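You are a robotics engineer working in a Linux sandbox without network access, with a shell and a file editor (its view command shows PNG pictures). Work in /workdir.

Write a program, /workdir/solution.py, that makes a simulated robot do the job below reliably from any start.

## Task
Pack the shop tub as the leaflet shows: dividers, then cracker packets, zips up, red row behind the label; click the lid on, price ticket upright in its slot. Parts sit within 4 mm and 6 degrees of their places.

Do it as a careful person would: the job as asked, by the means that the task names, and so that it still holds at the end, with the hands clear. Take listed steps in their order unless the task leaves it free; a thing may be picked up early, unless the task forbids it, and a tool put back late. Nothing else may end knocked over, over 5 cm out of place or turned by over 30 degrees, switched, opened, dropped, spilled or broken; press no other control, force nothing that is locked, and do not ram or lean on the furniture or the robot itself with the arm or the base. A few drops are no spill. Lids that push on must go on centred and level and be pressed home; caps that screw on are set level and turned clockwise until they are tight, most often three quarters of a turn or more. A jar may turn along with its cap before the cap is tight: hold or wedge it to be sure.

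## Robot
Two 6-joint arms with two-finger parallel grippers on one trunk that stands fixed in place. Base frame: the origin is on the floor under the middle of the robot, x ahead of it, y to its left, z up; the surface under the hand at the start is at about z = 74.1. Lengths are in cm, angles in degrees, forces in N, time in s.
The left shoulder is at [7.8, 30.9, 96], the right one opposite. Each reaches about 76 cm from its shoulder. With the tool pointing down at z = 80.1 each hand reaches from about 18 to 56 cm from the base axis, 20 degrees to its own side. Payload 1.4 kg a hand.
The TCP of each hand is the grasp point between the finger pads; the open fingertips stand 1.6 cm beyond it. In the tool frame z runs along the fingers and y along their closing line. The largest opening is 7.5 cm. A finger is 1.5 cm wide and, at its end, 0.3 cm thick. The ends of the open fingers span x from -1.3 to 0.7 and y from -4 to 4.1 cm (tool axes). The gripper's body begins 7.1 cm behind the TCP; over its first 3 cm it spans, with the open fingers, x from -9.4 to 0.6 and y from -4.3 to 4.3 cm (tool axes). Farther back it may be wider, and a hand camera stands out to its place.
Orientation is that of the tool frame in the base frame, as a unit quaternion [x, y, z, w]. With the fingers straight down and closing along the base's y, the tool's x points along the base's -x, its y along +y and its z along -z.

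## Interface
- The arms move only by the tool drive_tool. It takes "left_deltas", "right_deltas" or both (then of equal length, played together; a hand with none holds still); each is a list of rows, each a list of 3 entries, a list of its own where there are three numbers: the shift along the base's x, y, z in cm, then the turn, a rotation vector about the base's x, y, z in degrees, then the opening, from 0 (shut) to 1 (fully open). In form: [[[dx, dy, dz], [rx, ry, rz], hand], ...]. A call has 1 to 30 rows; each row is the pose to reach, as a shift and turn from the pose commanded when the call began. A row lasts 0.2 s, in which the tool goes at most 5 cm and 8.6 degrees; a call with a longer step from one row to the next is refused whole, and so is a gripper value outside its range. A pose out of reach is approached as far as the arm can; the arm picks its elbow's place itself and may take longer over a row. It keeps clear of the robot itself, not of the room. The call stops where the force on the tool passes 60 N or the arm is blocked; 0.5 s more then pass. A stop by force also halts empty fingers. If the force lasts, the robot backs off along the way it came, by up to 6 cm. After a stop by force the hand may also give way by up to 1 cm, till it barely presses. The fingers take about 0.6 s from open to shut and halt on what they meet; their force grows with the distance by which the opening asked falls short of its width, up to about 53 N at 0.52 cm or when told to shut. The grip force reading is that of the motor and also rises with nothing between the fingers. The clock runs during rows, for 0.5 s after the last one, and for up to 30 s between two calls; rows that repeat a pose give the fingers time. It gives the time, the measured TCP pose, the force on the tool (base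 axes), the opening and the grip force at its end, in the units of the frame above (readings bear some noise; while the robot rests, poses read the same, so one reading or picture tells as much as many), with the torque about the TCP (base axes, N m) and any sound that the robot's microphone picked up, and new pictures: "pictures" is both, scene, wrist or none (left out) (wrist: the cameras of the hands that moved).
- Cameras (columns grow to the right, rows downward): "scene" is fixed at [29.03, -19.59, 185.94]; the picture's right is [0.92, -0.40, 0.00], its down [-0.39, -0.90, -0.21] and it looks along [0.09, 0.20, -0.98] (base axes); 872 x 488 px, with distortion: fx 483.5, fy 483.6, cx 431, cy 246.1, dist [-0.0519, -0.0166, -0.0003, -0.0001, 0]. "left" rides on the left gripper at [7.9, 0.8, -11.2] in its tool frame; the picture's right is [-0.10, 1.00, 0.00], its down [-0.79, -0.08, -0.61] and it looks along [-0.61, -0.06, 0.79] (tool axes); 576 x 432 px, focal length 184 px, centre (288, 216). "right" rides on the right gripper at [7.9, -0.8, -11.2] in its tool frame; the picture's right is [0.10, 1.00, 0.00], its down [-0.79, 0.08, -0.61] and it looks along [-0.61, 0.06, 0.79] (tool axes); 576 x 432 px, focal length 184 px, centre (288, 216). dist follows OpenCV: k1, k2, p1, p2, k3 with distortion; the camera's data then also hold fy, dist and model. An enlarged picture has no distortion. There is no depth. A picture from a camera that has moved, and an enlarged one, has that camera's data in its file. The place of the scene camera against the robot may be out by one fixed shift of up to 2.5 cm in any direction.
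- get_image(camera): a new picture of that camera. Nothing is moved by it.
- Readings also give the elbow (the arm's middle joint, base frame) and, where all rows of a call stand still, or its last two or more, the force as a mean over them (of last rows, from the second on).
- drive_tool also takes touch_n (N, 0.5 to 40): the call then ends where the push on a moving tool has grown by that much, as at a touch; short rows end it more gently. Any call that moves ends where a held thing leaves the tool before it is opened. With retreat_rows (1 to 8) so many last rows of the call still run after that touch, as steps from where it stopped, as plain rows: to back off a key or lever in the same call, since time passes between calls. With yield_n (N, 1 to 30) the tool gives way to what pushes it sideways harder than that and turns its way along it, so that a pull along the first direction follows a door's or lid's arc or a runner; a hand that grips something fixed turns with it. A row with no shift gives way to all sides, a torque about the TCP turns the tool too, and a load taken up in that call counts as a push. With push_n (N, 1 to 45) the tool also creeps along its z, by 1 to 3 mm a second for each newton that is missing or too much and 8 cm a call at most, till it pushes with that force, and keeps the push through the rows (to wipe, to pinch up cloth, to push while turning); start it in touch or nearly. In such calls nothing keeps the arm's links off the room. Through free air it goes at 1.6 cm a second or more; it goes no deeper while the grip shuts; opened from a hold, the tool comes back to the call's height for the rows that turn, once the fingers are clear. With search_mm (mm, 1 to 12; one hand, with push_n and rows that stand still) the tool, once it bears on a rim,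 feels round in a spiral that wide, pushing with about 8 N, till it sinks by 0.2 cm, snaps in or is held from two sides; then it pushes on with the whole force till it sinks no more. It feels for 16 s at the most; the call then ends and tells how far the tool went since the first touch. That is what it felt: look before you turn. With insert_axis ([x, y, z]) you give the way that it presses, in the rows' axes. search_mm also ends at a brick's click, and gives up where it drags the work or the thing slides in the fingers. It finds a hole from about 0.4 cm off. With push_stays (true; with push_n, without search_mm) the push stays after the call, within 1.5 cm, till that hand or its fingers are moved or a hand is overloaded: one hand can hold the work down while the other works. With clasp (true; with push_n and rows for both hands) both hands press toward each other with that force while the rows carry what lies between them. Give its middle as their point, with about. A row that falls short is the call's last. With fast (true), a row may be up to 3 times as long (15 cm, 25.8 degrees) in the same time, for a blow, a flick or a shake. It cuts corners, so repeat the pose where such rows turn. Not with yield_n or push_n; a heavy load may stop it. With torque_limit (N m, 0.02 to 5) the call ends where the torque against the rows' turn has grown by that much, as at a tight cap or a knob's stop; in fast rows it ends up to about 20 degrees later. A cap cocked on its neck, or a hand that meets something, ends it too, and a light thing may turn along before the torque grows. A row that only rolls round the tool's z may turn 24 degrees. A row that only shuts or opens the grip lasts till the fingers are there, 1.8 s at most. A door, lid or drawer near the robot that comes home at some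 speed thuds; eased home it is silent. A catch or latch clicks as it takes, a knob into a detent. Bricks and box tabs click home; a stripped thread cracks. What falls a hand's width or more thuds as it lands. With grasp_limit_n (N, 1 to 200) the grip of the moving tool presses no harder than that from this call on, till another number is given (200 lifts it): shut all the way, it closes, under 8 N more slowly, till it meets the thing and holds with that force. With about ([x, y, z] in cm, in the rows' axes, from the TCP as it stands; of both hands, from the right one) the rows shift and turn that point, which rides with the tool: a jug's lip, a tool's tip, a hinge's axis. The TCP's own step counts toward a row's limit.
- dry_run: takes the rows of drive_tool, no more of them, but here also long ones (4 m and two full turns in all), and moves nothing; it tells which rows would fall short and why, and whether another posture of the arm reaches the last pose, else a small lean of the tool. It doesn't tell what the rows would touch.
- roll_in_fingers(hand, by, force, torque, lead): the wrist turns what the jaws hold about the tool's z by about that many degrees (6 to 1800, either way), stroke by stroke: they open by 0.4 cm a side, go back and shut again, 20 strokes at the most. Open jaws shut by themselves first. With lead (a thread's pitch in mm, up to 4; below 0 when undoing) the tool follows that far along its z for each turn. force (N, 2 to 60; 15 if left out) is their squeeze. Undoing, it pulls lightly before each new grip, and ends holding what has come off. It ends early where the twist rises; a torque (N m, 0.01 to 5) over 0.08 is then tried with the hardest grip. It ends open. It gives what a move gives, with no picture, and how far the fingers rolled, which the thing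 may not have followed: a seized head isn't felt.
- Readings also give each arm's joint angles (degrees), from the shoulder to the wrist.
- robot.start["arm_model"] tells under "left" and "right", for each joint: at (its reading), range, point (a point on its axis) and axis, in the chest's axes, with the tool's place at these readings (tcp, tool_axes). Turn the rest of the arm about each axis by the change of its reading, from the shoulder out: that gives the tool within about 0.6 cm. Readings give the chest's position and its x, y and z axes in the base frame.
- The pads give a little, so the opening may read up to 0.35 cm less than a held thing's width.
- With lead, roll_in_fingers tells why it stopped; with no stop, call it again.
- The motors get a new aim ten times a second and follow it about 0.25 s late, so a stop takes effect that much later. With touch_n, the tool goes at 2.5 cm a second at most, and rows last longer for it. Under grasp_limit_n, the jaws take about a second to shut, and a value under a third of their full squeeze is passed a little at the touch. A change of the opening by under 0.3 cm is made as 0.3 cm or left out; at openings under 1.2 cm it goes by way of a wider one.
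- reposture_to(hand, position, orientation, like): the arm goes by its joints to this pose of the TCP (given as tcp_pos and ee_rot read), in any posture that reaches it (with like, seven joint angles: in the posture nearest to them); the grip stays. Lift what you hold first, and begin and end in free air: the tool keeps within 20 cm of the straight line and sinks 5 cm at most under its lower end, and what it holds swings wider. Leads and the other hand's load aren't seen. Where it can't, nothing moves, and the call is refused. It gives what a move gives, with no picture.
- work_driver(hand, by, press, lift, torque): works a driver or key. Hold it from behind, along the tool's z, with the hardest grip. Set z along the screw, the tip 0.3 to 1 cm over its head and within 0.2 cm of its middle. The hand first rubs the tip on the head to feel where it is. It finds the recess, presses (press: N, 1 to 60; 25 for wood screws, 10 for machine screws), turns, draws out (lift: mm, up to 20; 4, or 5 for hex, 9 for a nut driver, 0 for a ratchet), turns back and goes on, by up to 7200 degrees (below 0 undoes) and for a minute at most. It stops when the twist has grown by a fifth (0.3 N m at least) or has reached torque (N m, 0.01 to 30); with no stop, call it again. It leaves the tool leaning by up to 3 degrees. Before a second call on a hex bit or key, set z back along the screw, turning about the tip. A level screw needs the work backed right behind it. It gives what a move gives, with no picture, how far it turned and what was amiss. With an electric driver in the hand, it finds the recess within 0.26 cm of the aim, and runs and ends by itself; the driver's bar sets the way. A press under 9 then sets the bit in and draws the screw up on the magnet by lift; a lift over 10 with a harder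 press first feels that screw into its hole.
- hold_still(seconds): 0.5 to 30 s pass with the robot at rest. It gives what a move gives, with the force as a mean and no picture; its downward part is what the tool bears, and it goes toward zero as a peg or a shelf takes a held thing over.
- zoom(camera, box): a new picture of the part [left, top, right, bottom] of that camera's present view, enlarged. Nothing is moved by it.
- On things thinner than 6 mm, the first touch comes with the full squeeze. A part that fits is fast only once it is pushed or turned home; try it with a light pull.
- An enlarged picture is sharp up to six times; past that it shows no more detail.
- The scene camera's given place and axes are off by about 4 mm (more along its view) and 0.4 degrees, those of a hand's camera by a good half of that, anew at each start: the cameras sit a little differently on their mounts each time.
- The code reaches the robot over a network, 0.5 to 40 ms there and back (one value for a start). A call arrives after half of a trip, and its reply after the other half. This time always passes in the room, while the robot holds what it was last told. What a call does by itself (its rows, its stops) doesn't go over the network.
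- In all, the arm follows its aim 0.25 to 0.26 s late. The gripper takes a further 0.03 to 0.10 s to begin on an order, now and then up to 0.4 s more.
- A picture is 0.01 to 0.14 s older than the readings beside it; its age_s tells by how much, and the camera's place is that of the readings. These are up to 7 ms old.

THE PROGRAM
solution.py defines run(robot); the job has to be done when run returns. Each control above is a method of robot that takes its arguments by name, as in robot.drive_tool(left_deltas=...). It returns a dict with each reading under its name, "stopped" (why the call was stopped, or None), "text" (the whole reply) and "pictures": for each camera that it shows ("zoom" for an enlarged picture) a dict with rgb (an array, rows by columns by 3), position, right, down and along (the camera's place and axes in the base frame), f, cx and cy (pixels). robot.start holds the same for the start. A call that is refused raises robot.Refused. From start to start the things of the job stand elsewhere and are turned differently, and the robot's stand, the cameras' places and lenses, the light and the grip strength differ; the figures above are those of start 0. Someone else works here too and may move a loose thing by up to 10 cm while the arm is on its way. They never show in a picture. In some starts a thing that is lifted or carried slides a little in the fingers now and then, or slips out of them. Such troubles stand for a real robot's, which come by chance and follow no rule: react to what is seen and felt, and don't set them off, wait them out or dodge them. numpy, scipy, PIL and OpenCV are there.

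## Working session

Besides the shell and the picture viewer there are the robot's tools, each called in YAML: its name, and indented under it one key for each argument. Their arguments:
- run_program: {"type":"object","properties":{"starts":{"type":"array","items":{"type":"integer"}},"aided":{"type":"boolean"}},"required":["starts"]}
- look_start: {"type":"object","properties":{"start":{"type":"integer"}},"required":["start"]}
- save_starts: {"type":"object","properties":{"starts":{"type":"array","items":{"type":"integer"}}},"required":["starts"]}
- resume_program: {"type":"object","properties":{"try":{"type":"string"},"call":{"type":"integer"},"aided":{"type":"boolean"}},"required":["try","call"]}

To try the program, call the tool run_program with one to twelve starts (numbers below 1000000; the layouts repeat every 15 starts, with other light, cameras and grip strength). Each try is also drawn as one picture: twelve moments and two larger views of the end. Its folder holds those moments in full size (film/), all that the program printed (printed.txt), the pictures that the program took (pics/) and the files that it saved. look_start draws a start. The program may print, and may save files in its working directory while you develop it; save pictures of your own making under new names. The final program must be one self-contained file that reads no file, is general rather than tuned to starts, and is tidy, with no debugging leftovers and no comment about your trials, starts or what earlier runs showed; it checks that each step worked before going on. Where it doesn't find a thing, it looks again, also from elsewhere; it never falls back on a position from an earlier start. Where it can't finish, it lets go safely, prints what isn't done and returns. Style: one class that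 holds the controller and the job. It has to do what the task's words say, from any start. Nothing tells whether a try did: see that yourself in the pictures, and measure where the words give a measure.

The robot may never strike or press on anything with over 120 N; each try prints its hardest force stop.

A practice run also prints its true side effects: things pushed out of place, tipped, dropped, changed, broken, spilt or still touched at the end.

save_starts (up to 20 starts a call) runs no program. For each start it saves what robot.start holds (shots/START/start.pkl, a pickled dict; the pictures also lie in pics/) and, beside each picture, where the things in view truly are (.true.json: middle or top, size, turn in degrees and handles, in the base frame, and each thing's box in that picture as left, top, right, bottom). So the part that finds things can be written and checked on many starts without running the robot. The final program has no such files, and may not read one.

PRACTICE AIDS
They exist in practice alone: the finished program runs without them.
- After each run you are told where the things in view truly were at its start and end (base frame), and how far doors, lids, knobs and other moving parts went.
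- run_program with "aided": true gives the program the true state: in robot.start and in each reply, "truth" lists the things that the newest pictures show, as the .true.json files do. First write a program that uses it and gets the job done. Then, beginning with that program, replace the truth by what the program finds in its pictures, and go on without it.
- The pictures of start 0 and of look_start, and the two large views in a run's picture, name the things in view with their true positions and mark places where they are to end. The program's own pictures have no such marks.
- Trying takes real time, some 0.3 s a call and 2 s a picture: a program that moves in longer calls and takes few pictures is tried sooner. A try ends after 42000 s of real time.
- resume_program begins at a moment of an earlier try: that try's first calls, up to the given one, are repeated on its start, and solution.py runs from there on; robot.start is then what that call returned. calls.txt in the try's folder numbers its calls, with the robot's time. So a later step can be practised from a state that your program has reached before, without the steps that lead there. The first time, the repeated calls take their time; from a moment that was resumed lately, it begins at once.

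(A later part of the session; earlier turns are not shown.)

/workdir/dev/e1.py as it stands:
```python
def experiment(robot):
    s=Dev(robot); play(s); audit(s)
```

run_program:
  starts: [161,162,163,164,165,166,167,168,169,170,171,175]
  aided: true

```text
start 161: the program ran to its end; ended at 1524 s after 829 calls; force stops 0; side effects: shop bag red broken; picture: runs/093_start161/film.png
truly, at the start (base frame, cm): shop tub middle [54.2, 1.6, 77.8], turned -74.0 degrees; red cracker packet middle [50.9, -23.7, 77.8], turned -105.0 degrees; red cracker packet middle [61.6, -19.6, 77.8], turned -105.0 degrees; red cracker packet middle [44.8, -28.9, 77.8], turned -105.0 degrees; orange cracker packet middle [48.1, -16.1, 77.8], turned -105.0 degrees; orange cracker packet middle [58.3, -32.4, 77.8], turned -105.0 degrees; orange cracker packet middle [55.4, -24.9, 77.8], turned -105.0 degrees; green cracker packet middle [57.1, -18.5, 77.8], turned -105.0 degrees; green cracker packet middle [46.4, -22.5, 77.8], turned -105.0 degrees; green cracker packet middle [53.8, -31.3, 77.8], turned -105.0 degrees; white cracker packet middle [60.0, -26.0, 77.8], turned -105.0 degrees; white cracker packet middle [52.6, -17.3, 77.8], turned -105.0 degrees; white cracker packet middle [49.3, -30.1, 77.8], turned -105.0 degrees; short divider middle [36.8, 26.3, 76.3], turned -71.0 degrees; short divider middle [39.1, 27.0, 76.3], turned -71.0 degrees; long divider middle [41.4, 27.8, 76.3], turned -71.0 degrees
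truly, at the end (base frame, cm): shop tub middle [35.3, 0.5, 77.8], turned -88.0 degrees; red cracker packet middle [31.1, 0.4, 77.6], turned -89.0 degrees; red cracker packet middle [31.0, 6.1, 77.6], turned -89.0 degrees; red cracker packet middle [31.3, -5.8, 77.6], turned -88.0 degrees; orange cracker packet middle [34.0, -5.4, 77.6], turned -88.0 degrees; orange cracker packet middle [33.8, 6.4, 77.6], turned -88.0 degrees; green cracker packet middle [36.9, -5.5, 77.6], turned -88.0 degrees; green cracker packet middle [36.5, 6.5, 77.6], turned 91.0 degrees; white cracker packet middle [39.4, 6.5, 77.6], turned -89.0 degrees; white cracker packet middle [39.5, -5.4, 77.6], turned -89.0 degrees; short divider middle [35.4, -2.5, 76.1], turned 1.0 degrees; short divider middle [35.3, 3.5, 76.1], turned 1.0 degrees; long divider middle [38.2, 0.6, 76.1], turned -89.0 degrees; long divider middle [35.4, 0.5, 76.1], turned -89.0 degrees; long divider middle [32.5, 0.4, 76.1], turned -89.0 degrees; price ticket middle [35.3, 0.6, 85.8], turned -88.0 degrees
18:218s
AUDIT pac12 0.27 y1 t0; div5 0.16 y1 t0; tic1 0.19 y0 t0; lid1 0.19 y0 t0;
real 3543 s

start 162: the program ran to its end; ended at 1139 s after 673 calls; force stops 0; side effects: none; picture: runs/093_start162/film.png
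truly, at the start (base frame, cm): shop tub middle [52.6, 11.1, 79.6], turned -80.0 degrees; red cracker packet middle [53.4, -13.5, 79.6], turned -93.0 degrees; red cracker packet middle [63.2, -7.2, 79.6], turned -93.0 degrees; red cracker packet middle [48.3, -20.1, 79.6], turned -93.0 degrees; orange cracker packet middle [48.9, -6.6, 79.6], turned -93.0 degrees; orange cracker packet middle [62.6, -20.7, 79.6], turned -93.0 degrees; orange cracker packet middle [58.1, -13.7, 79.6], turned -93.0 degrees; green cracker packet middle [58.4, -7.0, 79.6], turned -93.0 degrees; green cracker packet middle [48.6, -13.3, 79.6], turned -93.0 degrees; green cracker packet middle [57.8, -20.5, 79.6], turned -93.0 degrees; white cracker packet middle [62.9, -14.0, 79.6], turned -93.0 degrees; white cracker packet middle [53.7, -6.8, 79.6], turned -93.0 degrees; white cracker packet middle [53.1, -20.3, 79.6], turned -93.0 degrees; short divider middle [38.2, 49.0, 78.1], turned -87.0 degrees; short divider middle [40.7, 49.1, 78.1], turned -87.0 degrees; long divider middle [43.1, 49.2, 78.1], turned -87.0 degrees
truly, at the end (base frame, cm): shop tub middle [36.4, -1.0, 79.6], turned -90.0 degrees; red cracker packet middle [32.0, -0.9, 79.4], turned -90.0 degrees; red cracker packet middle [32.1, 4.9, 79.4], turned -90.0 degrees; red cracker packet middle [32.1, -7.0, 79.4], turned -90.0 degrees; orange cracker packet middle [35.0, -7.0, 79.4], turned -90.0 degrees; orange cracker packet middle [35.1, 4.9, 79.4], turned 90.0 degrees; green cracker packet middle [37.9, -7.2, 79.4], turned -90.0 degrees; green cracker packet middle [37.9, 5.0, 79.4], turned -91.0 degrees; white cracker packet middle [40.6, 4.9, 79.4], turned -90.0 degrees; white cracker packet middle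 [40.8, -7.2, 79.4], turned 90.0 degrees; short divider middle [36.4, -4.1, 77.9], turned 180.0 degrees; short divider middle [36.4, 2.0, 77.9], turned 180.0 degrees; long divider middle [39.2, -1.0, 77.9], turned 90.0 degrees; long divider middle [36.4, -1.0, 77.9], turned -91.0 degrees; long divider middle [33.5, -1.0, 77.9], turned -90.0 degrees; price ticket middle [36.4, -0.9, 87.8], turned 90.0 degrees
16:191s
AUDIT pac12 0.32 y1 t0; div5 0.18 y1 t0; tic1 0.17 y0 t0;
real 2935 s

start 163: the program ran to its end; ended at 1076 s after 635 calls; force stops 0; side effects: none; picture: runs/093_start163/film.png
truly, at the start (base frame, cm): shop tub middle [51.0, 13.4, 78.6], turned -70.0 degrees; red cracker packet middle [52.2, -12.2, 78.6], turned -95.0 degrees; red cracker packet middle [62.2, -6.4, 78.6], turned -95.0 degrees; red cracker packet middle [46.8, -18.4, 78.6], turned -95.0 degrees; orange cracker packet middle [48.1, -5.1, 78.6], turned -95.0 degrees; orange cracker packet middle [60.9, -19.7, 78.6], turned -95.0 degrees; orange cracker packet middle [56.9, -12.6, 78.6], turned -95.0 degrees; green cracker packet middle [57.5, -6.0, 78.6], turned -95.0 degrees; green cracker packet middle [47.5, -11.7, 78.6], turned -95.0 degrees; green cracker packet middle [56.2, -19.3, 78.6], turned -95.0 degrees; white cracker packet middle [61.6, -13.1, 78.6], turned -95.0 degrees; white cracker packet middle [52.8, -5.5, 78.6], turned -95.0 degrees; white cracker packet middle [51.5, -18.8, 78.6], turned -95.0 degrees; short divider middle [39.7, 33.7, 77.0], turned -65.0 degrees; short divider middle [41.9, 34.7, 77.0], turned -65.0 degrees; long divider middle [44.1, 35.8, 77.0], turned -65.0 degrees
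truly, at the end (base frame, cm): shop tub middle [37.2, 1.2, 78.6], turned -89.0 degrees; red cracker packet middle [33.0, 1.0, 78.4], turned -89.0 degrees; red cracker packet middle [33.0, 7.2, 78.4], turned -89.0 degrees; red cracker packet middle [33.0, -4.9, 78.4], turned -89.0 degrees; orange cracker packet middle [35.9, -4.8, 78.4], turned -89.0 degrees; orange cracker packet middle [35.7, 7.1, 78.4], turned -89.0 degrees; green cracker packet middle [38.7, -4.8, 78.4], turned -89.0 degrees; green cracker packet middle [38.6, 7.0, 78.4], turned -89.0 degrees; white cracker packet middle [41.4, 7.1, 78.4], turned -89.0 degrees; white cracker packet middle [41.6, -4.8, 78.4], turned -89.0 degrees; short divider middle [37.2, -1.8, 76.8], turned 1.0 degrees; short divider middle [37.2, 4.2, 76.8], turned 1.0 degrees; long divider middle [40.0, 1.2, 76.8], turned -90.0 degrees; long divider middle [37.2, 1.2, 76.8], turned -89.0 degrees; long divider middle [34.4, 1.1, 76.8], turned -89.0 degrees; price ticket middle [37.2, 1.3, 86.7], turned -89.0 degrees
17:209s
AUDIT pac12 0.27 y1 t0; div5 0.08 y1 t1; tic1 0.17 y0 t0;
real 2818 s

start 164: the program ran to its end; ended at 1039 s after 599 calls; force stops 0; side effects: none; picture: runs/093_start164/film.png
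truly, at the start (base frame, cm): shop tub middle [56.4, -9.2, 78.4], turned -86.0 degrees; red cracker packet middle [49.9, -40.4, 78.4], turned -99.0 degrees; red cracker packet middle [60.3, -35.2, 78.4], turned -99.0 degrees; red cracker packet middle [44.1, -46.3, 78.4], turned -99.0 degrees; orange cracker packet middle [46.3, -33.0, 78.4], turned -99.0 degrees; orange cracker packet middle [58.2, -48.6, 78.4], turned -99.0 degrees; orange cracker packet middle [54.6, -41.2, 78.4], turned -99.0 degrees; green cracker packet middle [55.6, -34.5, 78.4], turned -99.0 degrees; green cracker packet middle [45.2, -39.7, 78.4], turned -99.0 degrees; green cracker packet middle [53.5, -47.8, 78.4], turned -99.0 degrees; white cracker packet middle [59.3, -41.9, 78.4], turned -99.0 degrees; white cracker packet middle [51.0, -33.8, 78.4], turned -99.0 degrees; white cracker packet middle [48.8, -47.1, 78.4], turned -99.0 degrees; short divider middle [43.4, 23.3, 76.9], turned -79.0 degrees; short divider middle [45.8, 23.7, 76.9], turned -79.0 degrees; long divider middle [48.3, 24.2, 76.9], turned -79.0 degrees
truly, at the end (base frame, cm): shop tub middle [38.2, -1.2, 78.4], turned -89.0 degrees; red cracker packet middle [34.0, -1.4, 78.3], turned -89.0 degrees; red cracker packet middle [34.1, 4.7, 78.3], turned -89.0 degrees; red cracker packet middle [34.0, -7.3, 78.3], turned -89.0 degrees; orange cracker packet middle [36.9, -7.5, 78.3], turned -89.0 degrees; orange cracker packet middle [36.7, 4.7, 78.3], turned 90.0 degrees; green cracker packet middle [39.8, -7.4, 78.3], turned -89.0 degrees; green cracker packet middle [39.6, 4.8, 78.3], turned -90.0 degrees; white cracker packet middle [42.4, 4.8, 78.3], turned -89.0 degrees; white cracker packet middle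 [42.4, -7.5, 78.3], turned -89.0 degrees; short divider middle [38.2, -4.3, 76.7], turned 1.0 degrees; short divider middle [38.2, 1.8, 76.7], turned 1.0 degrees; long divider middle [41.1, -1.2, 76.7], turned -90.0 degrees; long divider middle [38.2, -1.2, 76.7], turned -89.0 degrees; long divider middle [35.3, -1.2, 76.7], turned -90.0 degrees; price ticket middle [38.3, -1.1, 86.6], turned -89.0 degrees
16:114s
AUDIT pac12 0.40 y1 t0; div5 0.18 y1 t1; tic1 0.20 y0 t0;
real 2751 s

start 165: the program ran to its end; ended at 1372 s after 754 calls; force stops 0; side effects: none; picture: runs/093_start165/film.png
truly, at the start (base frame, cm): shop tub middle [52.2, 3.5, 78.8], turned -78.0 degrees; red cracker packet middle [49.8, -26.6, 78.8], turned -62.0 degrees; red cracker packet middle [55.0, -16.4, 78.8], turned -62.0 degrees; red cracker packet middle [48.8, -34.6, 78.8], turned -62.0 degrees; orange cracker packet middle [42.7, -22.9, 78.8], turned -62.0 degrees; orange cracker packet middle [61.1, -28.1, 78.8], turned -62.0 degrees; orange cracker packet middle [53.9, -24.4, 78.8], turned -62.0 degrees; green cracker packet middle [50.9, -18.6, 78.8], turned -62.0 degrees; green cracker packet middle [45.7, -28.7, 78.8], turned -62.0 degrees; green cracker packet middle [57.0, -30.3, 78.8], turned -62.0 degrees; white cracker packet middle [58.0, -22.3, 78.8], turned -62.0 degrees; white cracker packet middle [46.8, -20.8, 78.8], turned -62.0 degrees; white cracker packet middle [52.9, -32.4, 78.8], turned -62.0 degrees; short divider middle [42.7, 33.9, 77.2], turned -127.0 degrees; short divider middle [44.6, 32.5, 77.2], turned -127.0 degrees; long divider middle [46.5, 31.0, 77.2], turned -127.0 degrees
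truly, at the end (base frame, cm): shop tub middle [36.1, 0.2, 78.8], turned -89.0 degrees; red cracker packet middle [31.9, 0.1, 78.6], turned -89.0 degrees; red cracker packet middle [31.8, 6.0, 78.6], turned -89.0 degrees; red cracker packet middle [32.1, -5.8, 78.6], turned 90.0 degrees; orange cracker packet middle [34.8, -5.6, 78.6], turned -90.0 degrees; orange cracker packet middle [34.5, 5.9, 78.6], turned 91.0 degrees; green cracker packet middle [37.6, -5.8, 78.6], turned -90.0 degrees; green cracker packet middle [37.6, 6.0, 78.6], turned 90.0 degrees; white cracker packet middle [40.1, 6.2, 78.6], turned -90.0 degrees; white cracker packet middle [40.3, -5.5, 78.6], turned 91.0 degrees; short divider middle [36.1, -2.8, 77.0], turned -180.0 degrees; short divider middle [36.1, 3.1, 77.0], turned -180.0 degrees; long divider middle [38.9, 0.1, 77.0], turned 90.0 degrees; long divider middle [36.1, 0.1, 77.0], turned 90.0 degrees; long divider middle [33.3, 0.2, 77.0], turned 91.0 degrees; price ticket middle [36.2, 0.2, 86.8], turned 91.0 degrees
16:270s
AUDIT pac12 0.28 y1 t0; div5 0.16 y1 t1; tic1 0.16 y0 t4; lid1 0.17 y0 t0;
real 3249 s

start 166: the program ran to its end; ended at 1036 s after 652 calls; force stops 0; side effects: none; picture: runs/093_start166/film.png
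truly, at the start (base frame, cm): shop tub middle [57.2, 0.9, 78.8], turned -120.0 degrees; red cracker packet middle [51.0, -24.9, 78.8], turned -131.0 degrees; red cracker packet middle [62.4, -26.0, 78.8], turned -131.0 degrees; red cracker packet middle [43.1, -26.9, 78.8], turned -131.0 degrees; orange cracker packet middle [51.8, -16.9, 78.8], turned -131.0 degrees; orange cracker packet middle [53.7, -36.1, 78.8], turned -131.0 degrees; orange cracker packet middle [54.5, -28.0, 78.8], turned -131.0 degrees; green cracker packet middle [58.8, -23.0, 78.8], turned -131.0 degrees; green cracker packet middle [47.4, -21.9, 78.8], turned -131.0 degrees; green cracker packet middle [50.2, -33.0, 78.8], turned -131.0 degrees; white cracker packet middle [58.1, -31.0, 78.8], turned -131.0 degrees; white cracker packet middle [55.3, -19.9, 78.8], turned -131.0 degrees; white cracker packet middle [46.7, -30.0, 78.8], turned -131.0 degrees; short divider middle [49.9, 27.1, 77.3], turned -83.0 degrees; short divider middle [52.3, 27.4, 77.3], turned -83.0 degrees; long divider middle [54.7, 27.6, 77.3], turned -83.0 degrees
truly, at the end (base frame, cm): shop tub middle [38.7, -1.4, 78.8], turned -91.0 degrees; red cracker packet middle [34.5, -1.5, 78.6], turned -91.0 degrees; red cracker packet middle [34.5, 4.6, 78.6], turned -90.0 degrees; red cracker packet middle [34.4, -7.4, 78.6], turned -91.0 degrees; orange cracker packet middle [37.2, -7.4, 78.6], turned -91.0 degrees; orange cracker packet middle [37.4, 4.4, 78.6], turned -91.0 degrees; green cracker packet middle [40.1, -7.4, 78.6], turned -91.0 degrees; green cracker packet middle [40.3, 4.3, 78.6], turned -90.0 degrees; white cracker packet middle [43.1, 4.2, 78.6], turned -91.0 degrees; white cracker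 packet middle [42.9, -7.5, 78.6], turned -90.0 degrees; short divider middle [38.7, -4.4, 77.1], turned -1.0 degrees; short divider middle [38.8, 1.5, 77.1], turned -1.0 degrees; long divider middle [41.5, -1.4, 77.1], turned -91.0 degrees; long divider middle [38.7, -1.4, 77.1], turned -91.0 degrees; long divider middle [36.0, -1.4, 77.1], turned -91.0 degrees; price ticket middle [38.7, -1.4, 86.9], turned -90.0 degrees
13:173s
AUDIT pac12 0.34 y1 t0; div5 0.16 y0 t0; tic1 0.07 y1 t0;
real 2692 s

start 167: the program ran to its end; ended at 1472 s after 641 calls; force stops 0; side effects: shop bag red broken; picture: runs/093_start167/film.png
truly, at the start (base frame, cm): shop tub middle [53.9, -7.1, 79.5], turned -110.0 degrees; red cracker packet middle [47.9, -34.3, 79.5], turned -65.0 degrees; red cracker packet middle [53.6, -24.0, 79.5], turned -65.0 degrees; red cracker packet middle [46.5, -42.4, 79.5], turned -65.0 degrees; orange cracker packet middle [40.7, -30.2, 79.5], turned -65.0 degrees; orange cracker packet middle [59.4, -36.3, 79.5], turned -65.0 degrees; orange cracker packet middle [52.2, -32.2, 79.5], turned -65.0 degrees; green cracker packet middle [49.3, -26.1, 79.5], turned -65.0 degrees; green cracker packet middle [43.6, -36.3, 79.5], turned -65.0 degrees; green cracker packet middle [55.1, -38.3, 79.5], turned -65.0 degrees; white cracker packet middle [56.5, -30.2, 79.5], turned -65.0 degrees; white cracker packet middle [45.0, -28.1, 79.5], turned -65.0 degrees; white cracker packet middle [50.8, -40.4, 79.5], turned -65.0 degrees; short divider middle [48.8, 22.9, 78.0], turned -97.0 degrees; short divider middle [51.2, 22.6, 78.0], turned -97.0 degrees; long divider middle [53.7, 22.3, 78.0], turned -97.0 degrees
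truly, at the end (base frame, cm): shop tub middle [37.5, -1.3, 79.5], turned -91.0 degrees; red cracker packet middle [47.9, -34.3, 79.5], turned -65.0 degrees; red cracker packet middle [53.6, -24.0, 79.5], turned -65.0 degrees; red cracker packet middle [52.6, -0.7, 75.8], turned -99.0 degrees; orange cracker packet middle [40.7, -30.2, 79.5], turned -65.0 degrees; orange cracker packet middle [59.4, -36.3, 79.5], turned -65.0 degrees; orange cracker packet middle [52.2, -32.2, 79.5], turned -65.0 degrees; green cracker packet middle [49.3, -26.1, 79.5], turned -65.0 degrees; green cracker packet middle [43.6, -36.3, 79.5], turned -65.0 degrees; green cracker packet middle [55.1, -38.3, 79.5], turned -65.0 degrees; white cracker packet middle [56.5, -30.2, 79.5], turned -65.0 degrees; white cracker packet middle [45.0, -28.1, 79.5], turned -65.0 degrees; white cracker packet middle [50.8, -40.4, 79.5], turned -65.0 degrees; short divider middle [37.4, -4.3, 77.8], turned -1.0 degrees; short divider middle [37.5, 1.8, 77.8], turned -1.0 degrees; long divider middle [40.4, -1.3, 77.8], turned -91.0 degrees
7:1112s FAIL
AUDIT pac12 37.71 y26 t90; div3 0.18 y0 t0;
real 3468 s

start 168: the program ran to its end; ended at 1225 s after 703 calls; force stops 0; side effects: none; picture: runs/093_start168/film.png
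truly, at the start (base frame, cm): shop tub middle [57.9, 5.0, 78.4], turned -95.0 degrees; red cracker packet middle [50.2, -17.9, 78.4], turned -96.0 degrees; red cracker packet middle [60.8, -12.0, 78.4], turned -96.0 degrees; red cracker packet middle [44.5, -24.4, 78.4], turned -96.0 degrees; orange cracker packet middle [46.0, -10.4, 78.4], turned -96.0 degrees; orange cracker packet middle [59.3, -26.0, 78.4], turned -96.0 degrees; orange cracker packet middle [55.1, -18.5, 78.4], turned -96.0 degrees; green cracker packet middle [55.9, -11.5, 78.4], turned -96.0 degrees; green cracker packet middle [45.3, -17.4, 78.4], turned -96.0 degrees; green cracker packet middle [54.4, -25.5, 78.4], turned -96.0 degrees; white cracker packet middle [60.1, -19.0, 78.4], turned -96.0 degrees; white cracker packet middle [51.0, -10.9, 78.4], turned -96.0 degrees; white cracker packet middle [49.5, -24.9, 78.4], turned -96.0 degrees; short divider middle [45.9, 32.4, 76.8], turned -118.0 degrees; short divider middle [48.2, 31.2, 76.8], turned -118.0 degrees; long divider middle [50.4, 30.0, 76.8], turned -118.0 degrees
truly, at the end (base frame, cm): shop tub middle [35.0, 0.7, 78.4], turned -90.0 degrees; red cracker packet middle [30.4, 0.8, 78.2], turned -91.0 degrees; red cracker packet middle [30.6, 6.9, 78.2], turned -90.0 degrees; red cracker packet middle [30.3, -5.6, 78.2], turned -90.0 degrees; orange cracker packet middle [33.5, -5.7, 78.2], turned -91.0 degrees; orange cracker packet middle [33.5, 6.8, 78.2], turned -91.0 degrees; green cracker packet middle [36.5, -5.7, 78.2], turned 89.0 degrees; green cracker packet middle [36.5, 7.1, 78.2], turned -93.0 degrees; white cracker packet middle [39.6, 7.2, 78.2], turned -90.0 degrees; white cracker packet middle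 [39.4, -5.7, 78.2], turned -90.0 degrees; short divider middle [35.0, -2.5, 76.6], turned 180.0 degrees; short divider middle [35.0, 3.8, 76.6], turned 0.0 degrees; long divider middle [38.0, 0.6, 76.6], turned -90.0 degrees; long divider middle [35.1, 0.6, 76.6], turned -90.0 degrees; long divider middle [32.1, 0.6, 76.6], turned -90.0 degrees; price ticket middle [35.0, 0.8, 86.9], turned -90.0 degrees
18:185s
AUDIT pac12 0.24 y3 t0; div5 0.17 y0 t1; tic1 0.19 y0 t0;
real 3046 s

start 169: the program ran to its end; ended at 1057 s after 630 calls; force stops 0; side effects: none; picture: runs/093_start169/film.png
truly, at the start (base frame, cm): shop tub middle [53.6, -2.4, 78.6], turned -71.0 degrees; red cracker packet middle [53.7, -30.5, 78.6], turned -60.0 degrees; red cracker packet middle [58.5, -19.9, 78.6], turned -60.0 degrees; red cracker packet middle [53.0, -38.7, 78.6], turned -60.0 degrees; orange cracker packet middle [46.3, -27.1, 78.6], turned -60.0 degrees; orange cracker packet middle [65.3, -31.5, 78.6], turned -60.0 degrees; orange cracker packet middle [57.8, -28.1, 78.6], turned -60.0 degrees; green cracker packet middle [54.5, -22.3, 78.6], turned -60.0 degrees; green cracker packet middle [49.7, -32.9, 78.6], turned -60.0 degrees; green cracker packet middle [61.2, -33.9, 78.6], turned -60.0 degrees; white cracker packet middle [61.9, -25.7, 78.6], turned -60.0 degrees; white cracker packet middle [50.4, -24.7, 78.6], turned -60.0 degrees; white cracker packet middle [57.1, -36.3, 78.6], turned -60.0 degrees; short divider middle [42.9, 23.7, 77.1], turned -74.0 degrees; short divider middle [45.3, 24.4, 77.1], turned -74.0 degrees; long divider middle [47.7, 25.1, 77.1], turned -74.0 degrees
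truly, at the end (base frame, cm): shop tub middle [37.9, -1.0, 78.6], turned -89.0 degrees; red cracker packet middle [33.6, -1.1, 78.4], turned 91.0 degrees; red cracker packet middle [33.4, 5.0, 78.4], turned 91.0 degrees; red cracker packet middle [33.6, -7.0, 78.4], turned 92.0 degrees; orange cracker packet middle [36.5, -7.1, 78.4], turned -89.0 degrees; orange cracker packet middle [36.3, 5.2, 78.4], turned 92.0 degrees; green cracker packet middle [39.3, -7.0, 78.4], turned 91.0 degrees; green cracker packet middle [39.2, 5.1, 78.4], turned 91.0 degrees; white cracker packet middle [41.9, 5.2, 78.4], turned 91.0 degrees; white cracker packet middle [42.3, -7.0, 78.4], turned -89.0 degrees; short divider middle [38.0, -4.0, 76.9], turned 1.0 degrees; short divider middle [37.8, 2.1, 76.9], turned 1.0 degrees; long divider middle [40.8, -0.8, 76.9], turned -89.0 degrees; long divider middle [37.9, -0.9, 76.9], turned -89.0 degrees; long divider middle [35.0, -1.0, 76.9], turned -89.0 degrees; price ticket middle [37.9, -0.9, 86.8], turned -89.0 degrees
7:204s
AUDIT pac12 0.20 y1 t0; div5 0.20 y0 t0; tic1 0.13 y0 t0;
real 2605 s

start 170: the program ran to its end; ended at 1085 s after 624 calls; force stops 0; side effects: none; picture: runs/093_start170/film.png
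truly, at the start (base frame, cm): shop tub middle [56.7, -12.3, 79.4], turned -128.0 degrees; red cracker packet middle [40.5, -39.0, 79.4], turned -72.0 degrees; red cracker packet middle [47.8, -29.2, 79.4], turned -72.0 degrees; red cracker packet middle [37.9, -47.2, 79.4], turned -72.0 degrees; orange cracker packet middle [33.6, -33.8, 79.4], turned -72.0 degrees; orange cracker packet middle [52.2, -42.7, 79.4], turned -72.0 degrees; orange cracker packet middle [45.3, -37.5, 79.4], turned -72.0 degrees; green cracker packet middle [43.1, -30.7, 79.4], turned -72.0 degrees; green cracker packet middle [35.8, -40.5, 79.4], turned -72.0 degrees; green cracker packet middle [47.4, -44.2, 79.4], turned -72.0 degrees; white cracker packet middle [50.0, -35.9, 79.4], turned -72.0 degrees; white cracker packet middle [38.4, -32.2, 79.4], turned -72.0 degrees; white cracker packet middle [42.7, -45.7, 79.4], turned -72.0 degrees; short divider middle [46.0, 25.1, 77.7], turned -128.0 degrees; short divider middle [48.1, 23.5, 77.7], turned -128.0 degrees; long divider middle [50.1, 21.9, 77.7], turned -128.0 degrees
truly, at the end (base frame, cm): shop tub middle [37.8, -0.9, 79.4], turned -89.0 degrees; red cracker packet middle [33.3, -1.0, 79.2], turned 91.0 degrees; red cracker packet middle [33.3, 5.4, 79.2], turned -90.0 degrees; red cracker packet middle [33.4, -7.5, 79.2], turned 90.0 degrees; orange cracker packet middle [36.4, -7.2, 79.2], turned -89.0 degrees; orange cracker packet middle [36.2, 5.3, 79.2], turned 90.0 degrees; green cracker packet middle [39.3, -7.2, 79.2], turned 90.0 degrees; green cracker packet middle [39.3, 5.3, 79.2], turned 90.0 degrees; white cracker packet middle [42.2, 5.4, 79.2], turned 91.0 degrees; white cracker packet middle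 [42.4, -7.4, 79.2], turned -89.0 degrees; short divider middle [37.8, -4.1, 77.5], turned -179.0 degrees; short divider middle [37.8, 2.2, 77.5], turned -179.0 degrees; long divider middle [40.8, -0.9, 77.5], turned 90.0 degrees; long divider middle [37.8, -0.9, 77.5], turned 90.0 degrees; long divider middle [34.8, -0.9, 77.5], turned -90.0 degrees; price ticket middle [37.8, -0.9, 87.9], turned 91.0 degrees
15:188s
AUDIT pac12 0.23 y1 t0; div5 0.10 y1 t0; tic1 0.21 y0 t0;
real 2702 s

start 171: the program ran to its end; ended at 1104 s after 683 calls; force stops 0; side effects: none; picture: runs/093_start171/film.png
truly, at the start (base frame, cm): shop tub middle [58.0, -6.0, 79.6], turned -117.0 degrees; red cracker packet middle [50.3, -31.1, 79.6], turned -129.0 degrees; red cracker packet middle [62.1, -31.9, 79.6], turned -129.0 degrees; red cracker packet middle [42.2, -33.4, 79.6], turned -129.0 degrees; orange cracker packet middle [50.9, -22.7, 79.6], turned -129.0 degrees; orange cracker packet middle [53.4, -42.5, 79.6], turned -129.0 degrees; orange cracker packet middle [54.0, -34.2, 79.6], turned -129.0 degrees; green cracker packet middle [58.4, -28.9, 79.6], turned -129.0 degrees; green cracker packet middle [46.5, -28.1, 79.6], turned -129.0 degrees; green cracker packet middle [49.7, -39.5, 79.6], turned -129.0 degrees; white cracker packet middle [57.8, -37.2, 79.6], turned -129.0 degrees; white cracker packet middle [54.6, -25.8, 79.6], turned -129.0 degrees; white cracker packet middle [45.9, -36.4, 79.6], turned -129.0 degrees; short divider middle [48.2, 20.0, 78.0], turned -78.0 degrees; short divider middle [50.7, 20.5, 78.0], turned -78.0 degrees; long divider middle [53.1, 21.0, 78.0], turned -78.0 degrees
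truly, at the end (base frame, cm): shop tub middle [37.5, -0.9, 79.6], turned -90.0 degrees; red cracker packet middle [33.2, -1.0, 79.4], turned -89.0 degrees; red cracker packet middle [33.3, 5.1, 79.4], turned -90.0 degrees; red cracker packet middle [33.2, -7.2, 79.4], turned -90.0 degrees; orange cracker packet middle [36.0, -7.0, 79.4], turned -90.0 degrees; orange cracker packet middle [36.1, 5.1, 79.4], turned -90.0 degrees; green cracker packet middle [39.2, -7.2, 79.4], turned -90.0 degrees; green cracker packet middle [39.0, 5.3, 79.4], turned -89.0 degrees; white cracker packet middle [41.8, 5.1, 79.4], turned -90.0 degrees; white cracker packet middle [42.0, -7.2, 79.4], turned -90.0 degrees; short divider middle [37.5, -4.1, 77.8], turned 0.0 degrees; short divider middle [37.5, 2.1, 77.8], turned 0.0 degrees; long divider middle [40.5, -0.9, 77.8], turned -90.0 degrees; long divider middle [37.6, -1.0, 77.8], turned -90.0 degrees; long divider middle [34.6, -1.0, 77.8], turned -91.0 degrees; price ticket middle [37.5, -0.8, 87.9], turned -89.0 degrees
9:196s
AUDIT pac12 0.34 y1 t0; div5 0.19 y1 t2; tic1 0.17 y1 t0;
real 2859 s

start 175: the program ran to its end; ended at 1712 s after 888 calls; force stops 0; side effects: shop bag orange broken; picture: runs/093_start175/film.png
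truly, at the start (base frame, cm): shop tub middle [55.3, -2.6, 79.5], turned -88.0 degrees; red cracker packet middle [49.8, -26.5, 79.5], turned -92.0 degrees; red cracker packet middle [59.4, -20.2, 79.5], turned -92.0 degrees; red cracker packet middle [44.9, -33.0, 79.5], turned -92.0 degrees; orange cracker packet middle [45.4, -19.7, 79.5], turned -92.0 degrees; orange cracker packet middle [58.9, -33.5, 79.5], turned -92.0 degrees; orange cracker packet middle [54.5, -26.7, 79.5], turned -92.0 degrees; green cracker packet middle [54.7, -20.1, 79.5], turned -92.0 degrees; green cracker packet middle [45.2, -26.4, 79.5], turned -92.0 degrees; green cracker packet middle [54.3, -33.3, 79.5], turned -92.0 degrees; white cracker packet middle [59.2, -26.8, 79.5], turned -92.0 degrees; white cracker packet middle [50.1, -19.9, 79.5], turned -92.0 degrees; white cracker packet middle [49.6, -33.1, 79.5], turned -92.0 degrees; short divider middle [45.1, 32.4, 77.9], turned -76.0 degrees; short divider middle [47.5, 33.0, 77.9], turned -76.0 degrees; long divider middle [49.8, 33.5, 77.9], turned -76.0 degrees
truly, at the end (base frame, cm): shop tub middle [39.5, -1.5, 79.5], turned -90.0 degrees; red cracker packet middle [35.2, -1.5, 79.3], turned -90.0 degrees; red cracker packet middle [35.3, 4.5, 79.3], turned -90.0 degrees; red cracker packet middle [35.1, -7.5, 79.3], turned -91.0 degrees; orange cracker packet middle [38.1, -7.5, 79.3], turned -90.0 degrees; orange cracker packet middle [38.1, 3.9, 79.3], turned 89.0 degrees; green cracker packet middle [40.7, -7.3, 79.3], turned -90.0 degrees; green cracker packet middle [40.9, 4.3, 79.3], turned -90.0 degrees; white cracker packet middle [43.9, 4.4, 79.3], turned -90.0 degrees; white cracker packet middle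 [43.7, -7.6, 79.3], turned -90.0 degrees; short divider middle [39.4, -4.5, 77.8], turned 0.0 degrees; short divider middle [39.5, 1.4, 77.8], turned 0.0 degrees; long divider middle [42.2, -1.6, 77.8], turned -91.0 degrees; long divider middle [39.5, -1.6, 77.8], turned -91.0 degrees; long divider middle [36.6, -1.6, 77.8], turned -91.0 degrees; price ticket middle [39.5, -1.5, 87.5], turned -90.0 degrees
12:754s
AUDIT pac12 0.61 y1 t0; div5 0.19 y1 t0; tic1 0.21 y0 t0;
real 3728 s
```

```bash
cd /workdir && ls && ls runs | tail -20 && du -sh /workdir && cat dev/rec.py && cat dev/gr.sh && cat dev/lg.sh && cat build.sh
```

```text
build.sh
dev
pics
runs
shots
solution.py
src
src_bak10
src_bak11
src_bak12
start0
068_start144
068_start145
068_start150
068_start151
068_start153
068_start156
068_start160
092_start145
093_start161
093_start162
093_start163
093_start164
093_start165
093_start166
093_start167
093_start168
093_start169
093_start170
093_start171
093_start175
6.1G	/workdir
import sys,re,glob
for f in sorted(glob.glob('/workdir/runs/%s*/log.txt'%sys.argv[1])):
    print('==',f.split('/')[-2]); on=False; prev=''
    for l in open(f):
        l=re.sub(r' +',' ',re.sub(r' err \[[^]]*\]|array|[(){}\']','',l.rstrip()))
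        if l.startswith('SLIP'): on=True; print(l[:90])
        elif l.startswith('=== STEP'): on=False
        elif on:
            if l.startswith('# made out'): made=l
            elif l.startswith('# truth'): print('  ',made[11:].replace('packet ',''),'|',l[2:70])
            elif l.startswith('# safest'): print('    ',l[9:110])
            elif 'grasp_limit' in l: print('      ',' '.join(prev.split(']')[1:])[:50],'>',l[:100])
            elif 'push_n' in l: print('      ',l[:100])
        if l.startswith('t'): prev=l
#!/bin/sh
for r in "$@"; do echo "== $r"; grep -E "^(t[0-9]|#|SL|SET)" /workdir/runs/$r/log.txt | sed -E 's/ err \[[^]]*\]//; s/stopped in row.*/STOP/; s/ +/ /g; s/array//g; s/[(){}'"'"']//g' | grep -A1 -E "grasp_limit|safest|push_n|SLIP|made out.*XX|truth" | grep -v "^--" | cut -c1-130; done
#!/bin/sh
# lg.sh run step from to
awk "/=== STEP $2 /,/=== STEP $(($2+1)) /" /workdir/runs/$1/log.txt | grep -E "^(t[0-9]|  v|   miss|SET|SLIP|#)" | sed -E 's/ err \[[^]]*\]//; s/stopped in row.*/STOP/; s/ +/ /g; s/ f [0-9]+$//; s/[{}'"'"']//g' | sed -n "${3:-1},${4:-999}p" | cut -c1-150
#!/bin/sh
# ./build.sh        -> final program;  ./build.sh dev/e1.py -> with dev hooks
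cd /workdir
if [ -n "$1" ]; then cat src/*.py dev/hook.py "$1" > solution.py; else cat src/*.py > solution.py; fi
python3 -m pyflakes solution.py 2>/dev/null | head; python3 -c "import ast;ast.parse(open('solution.py').read())"
```

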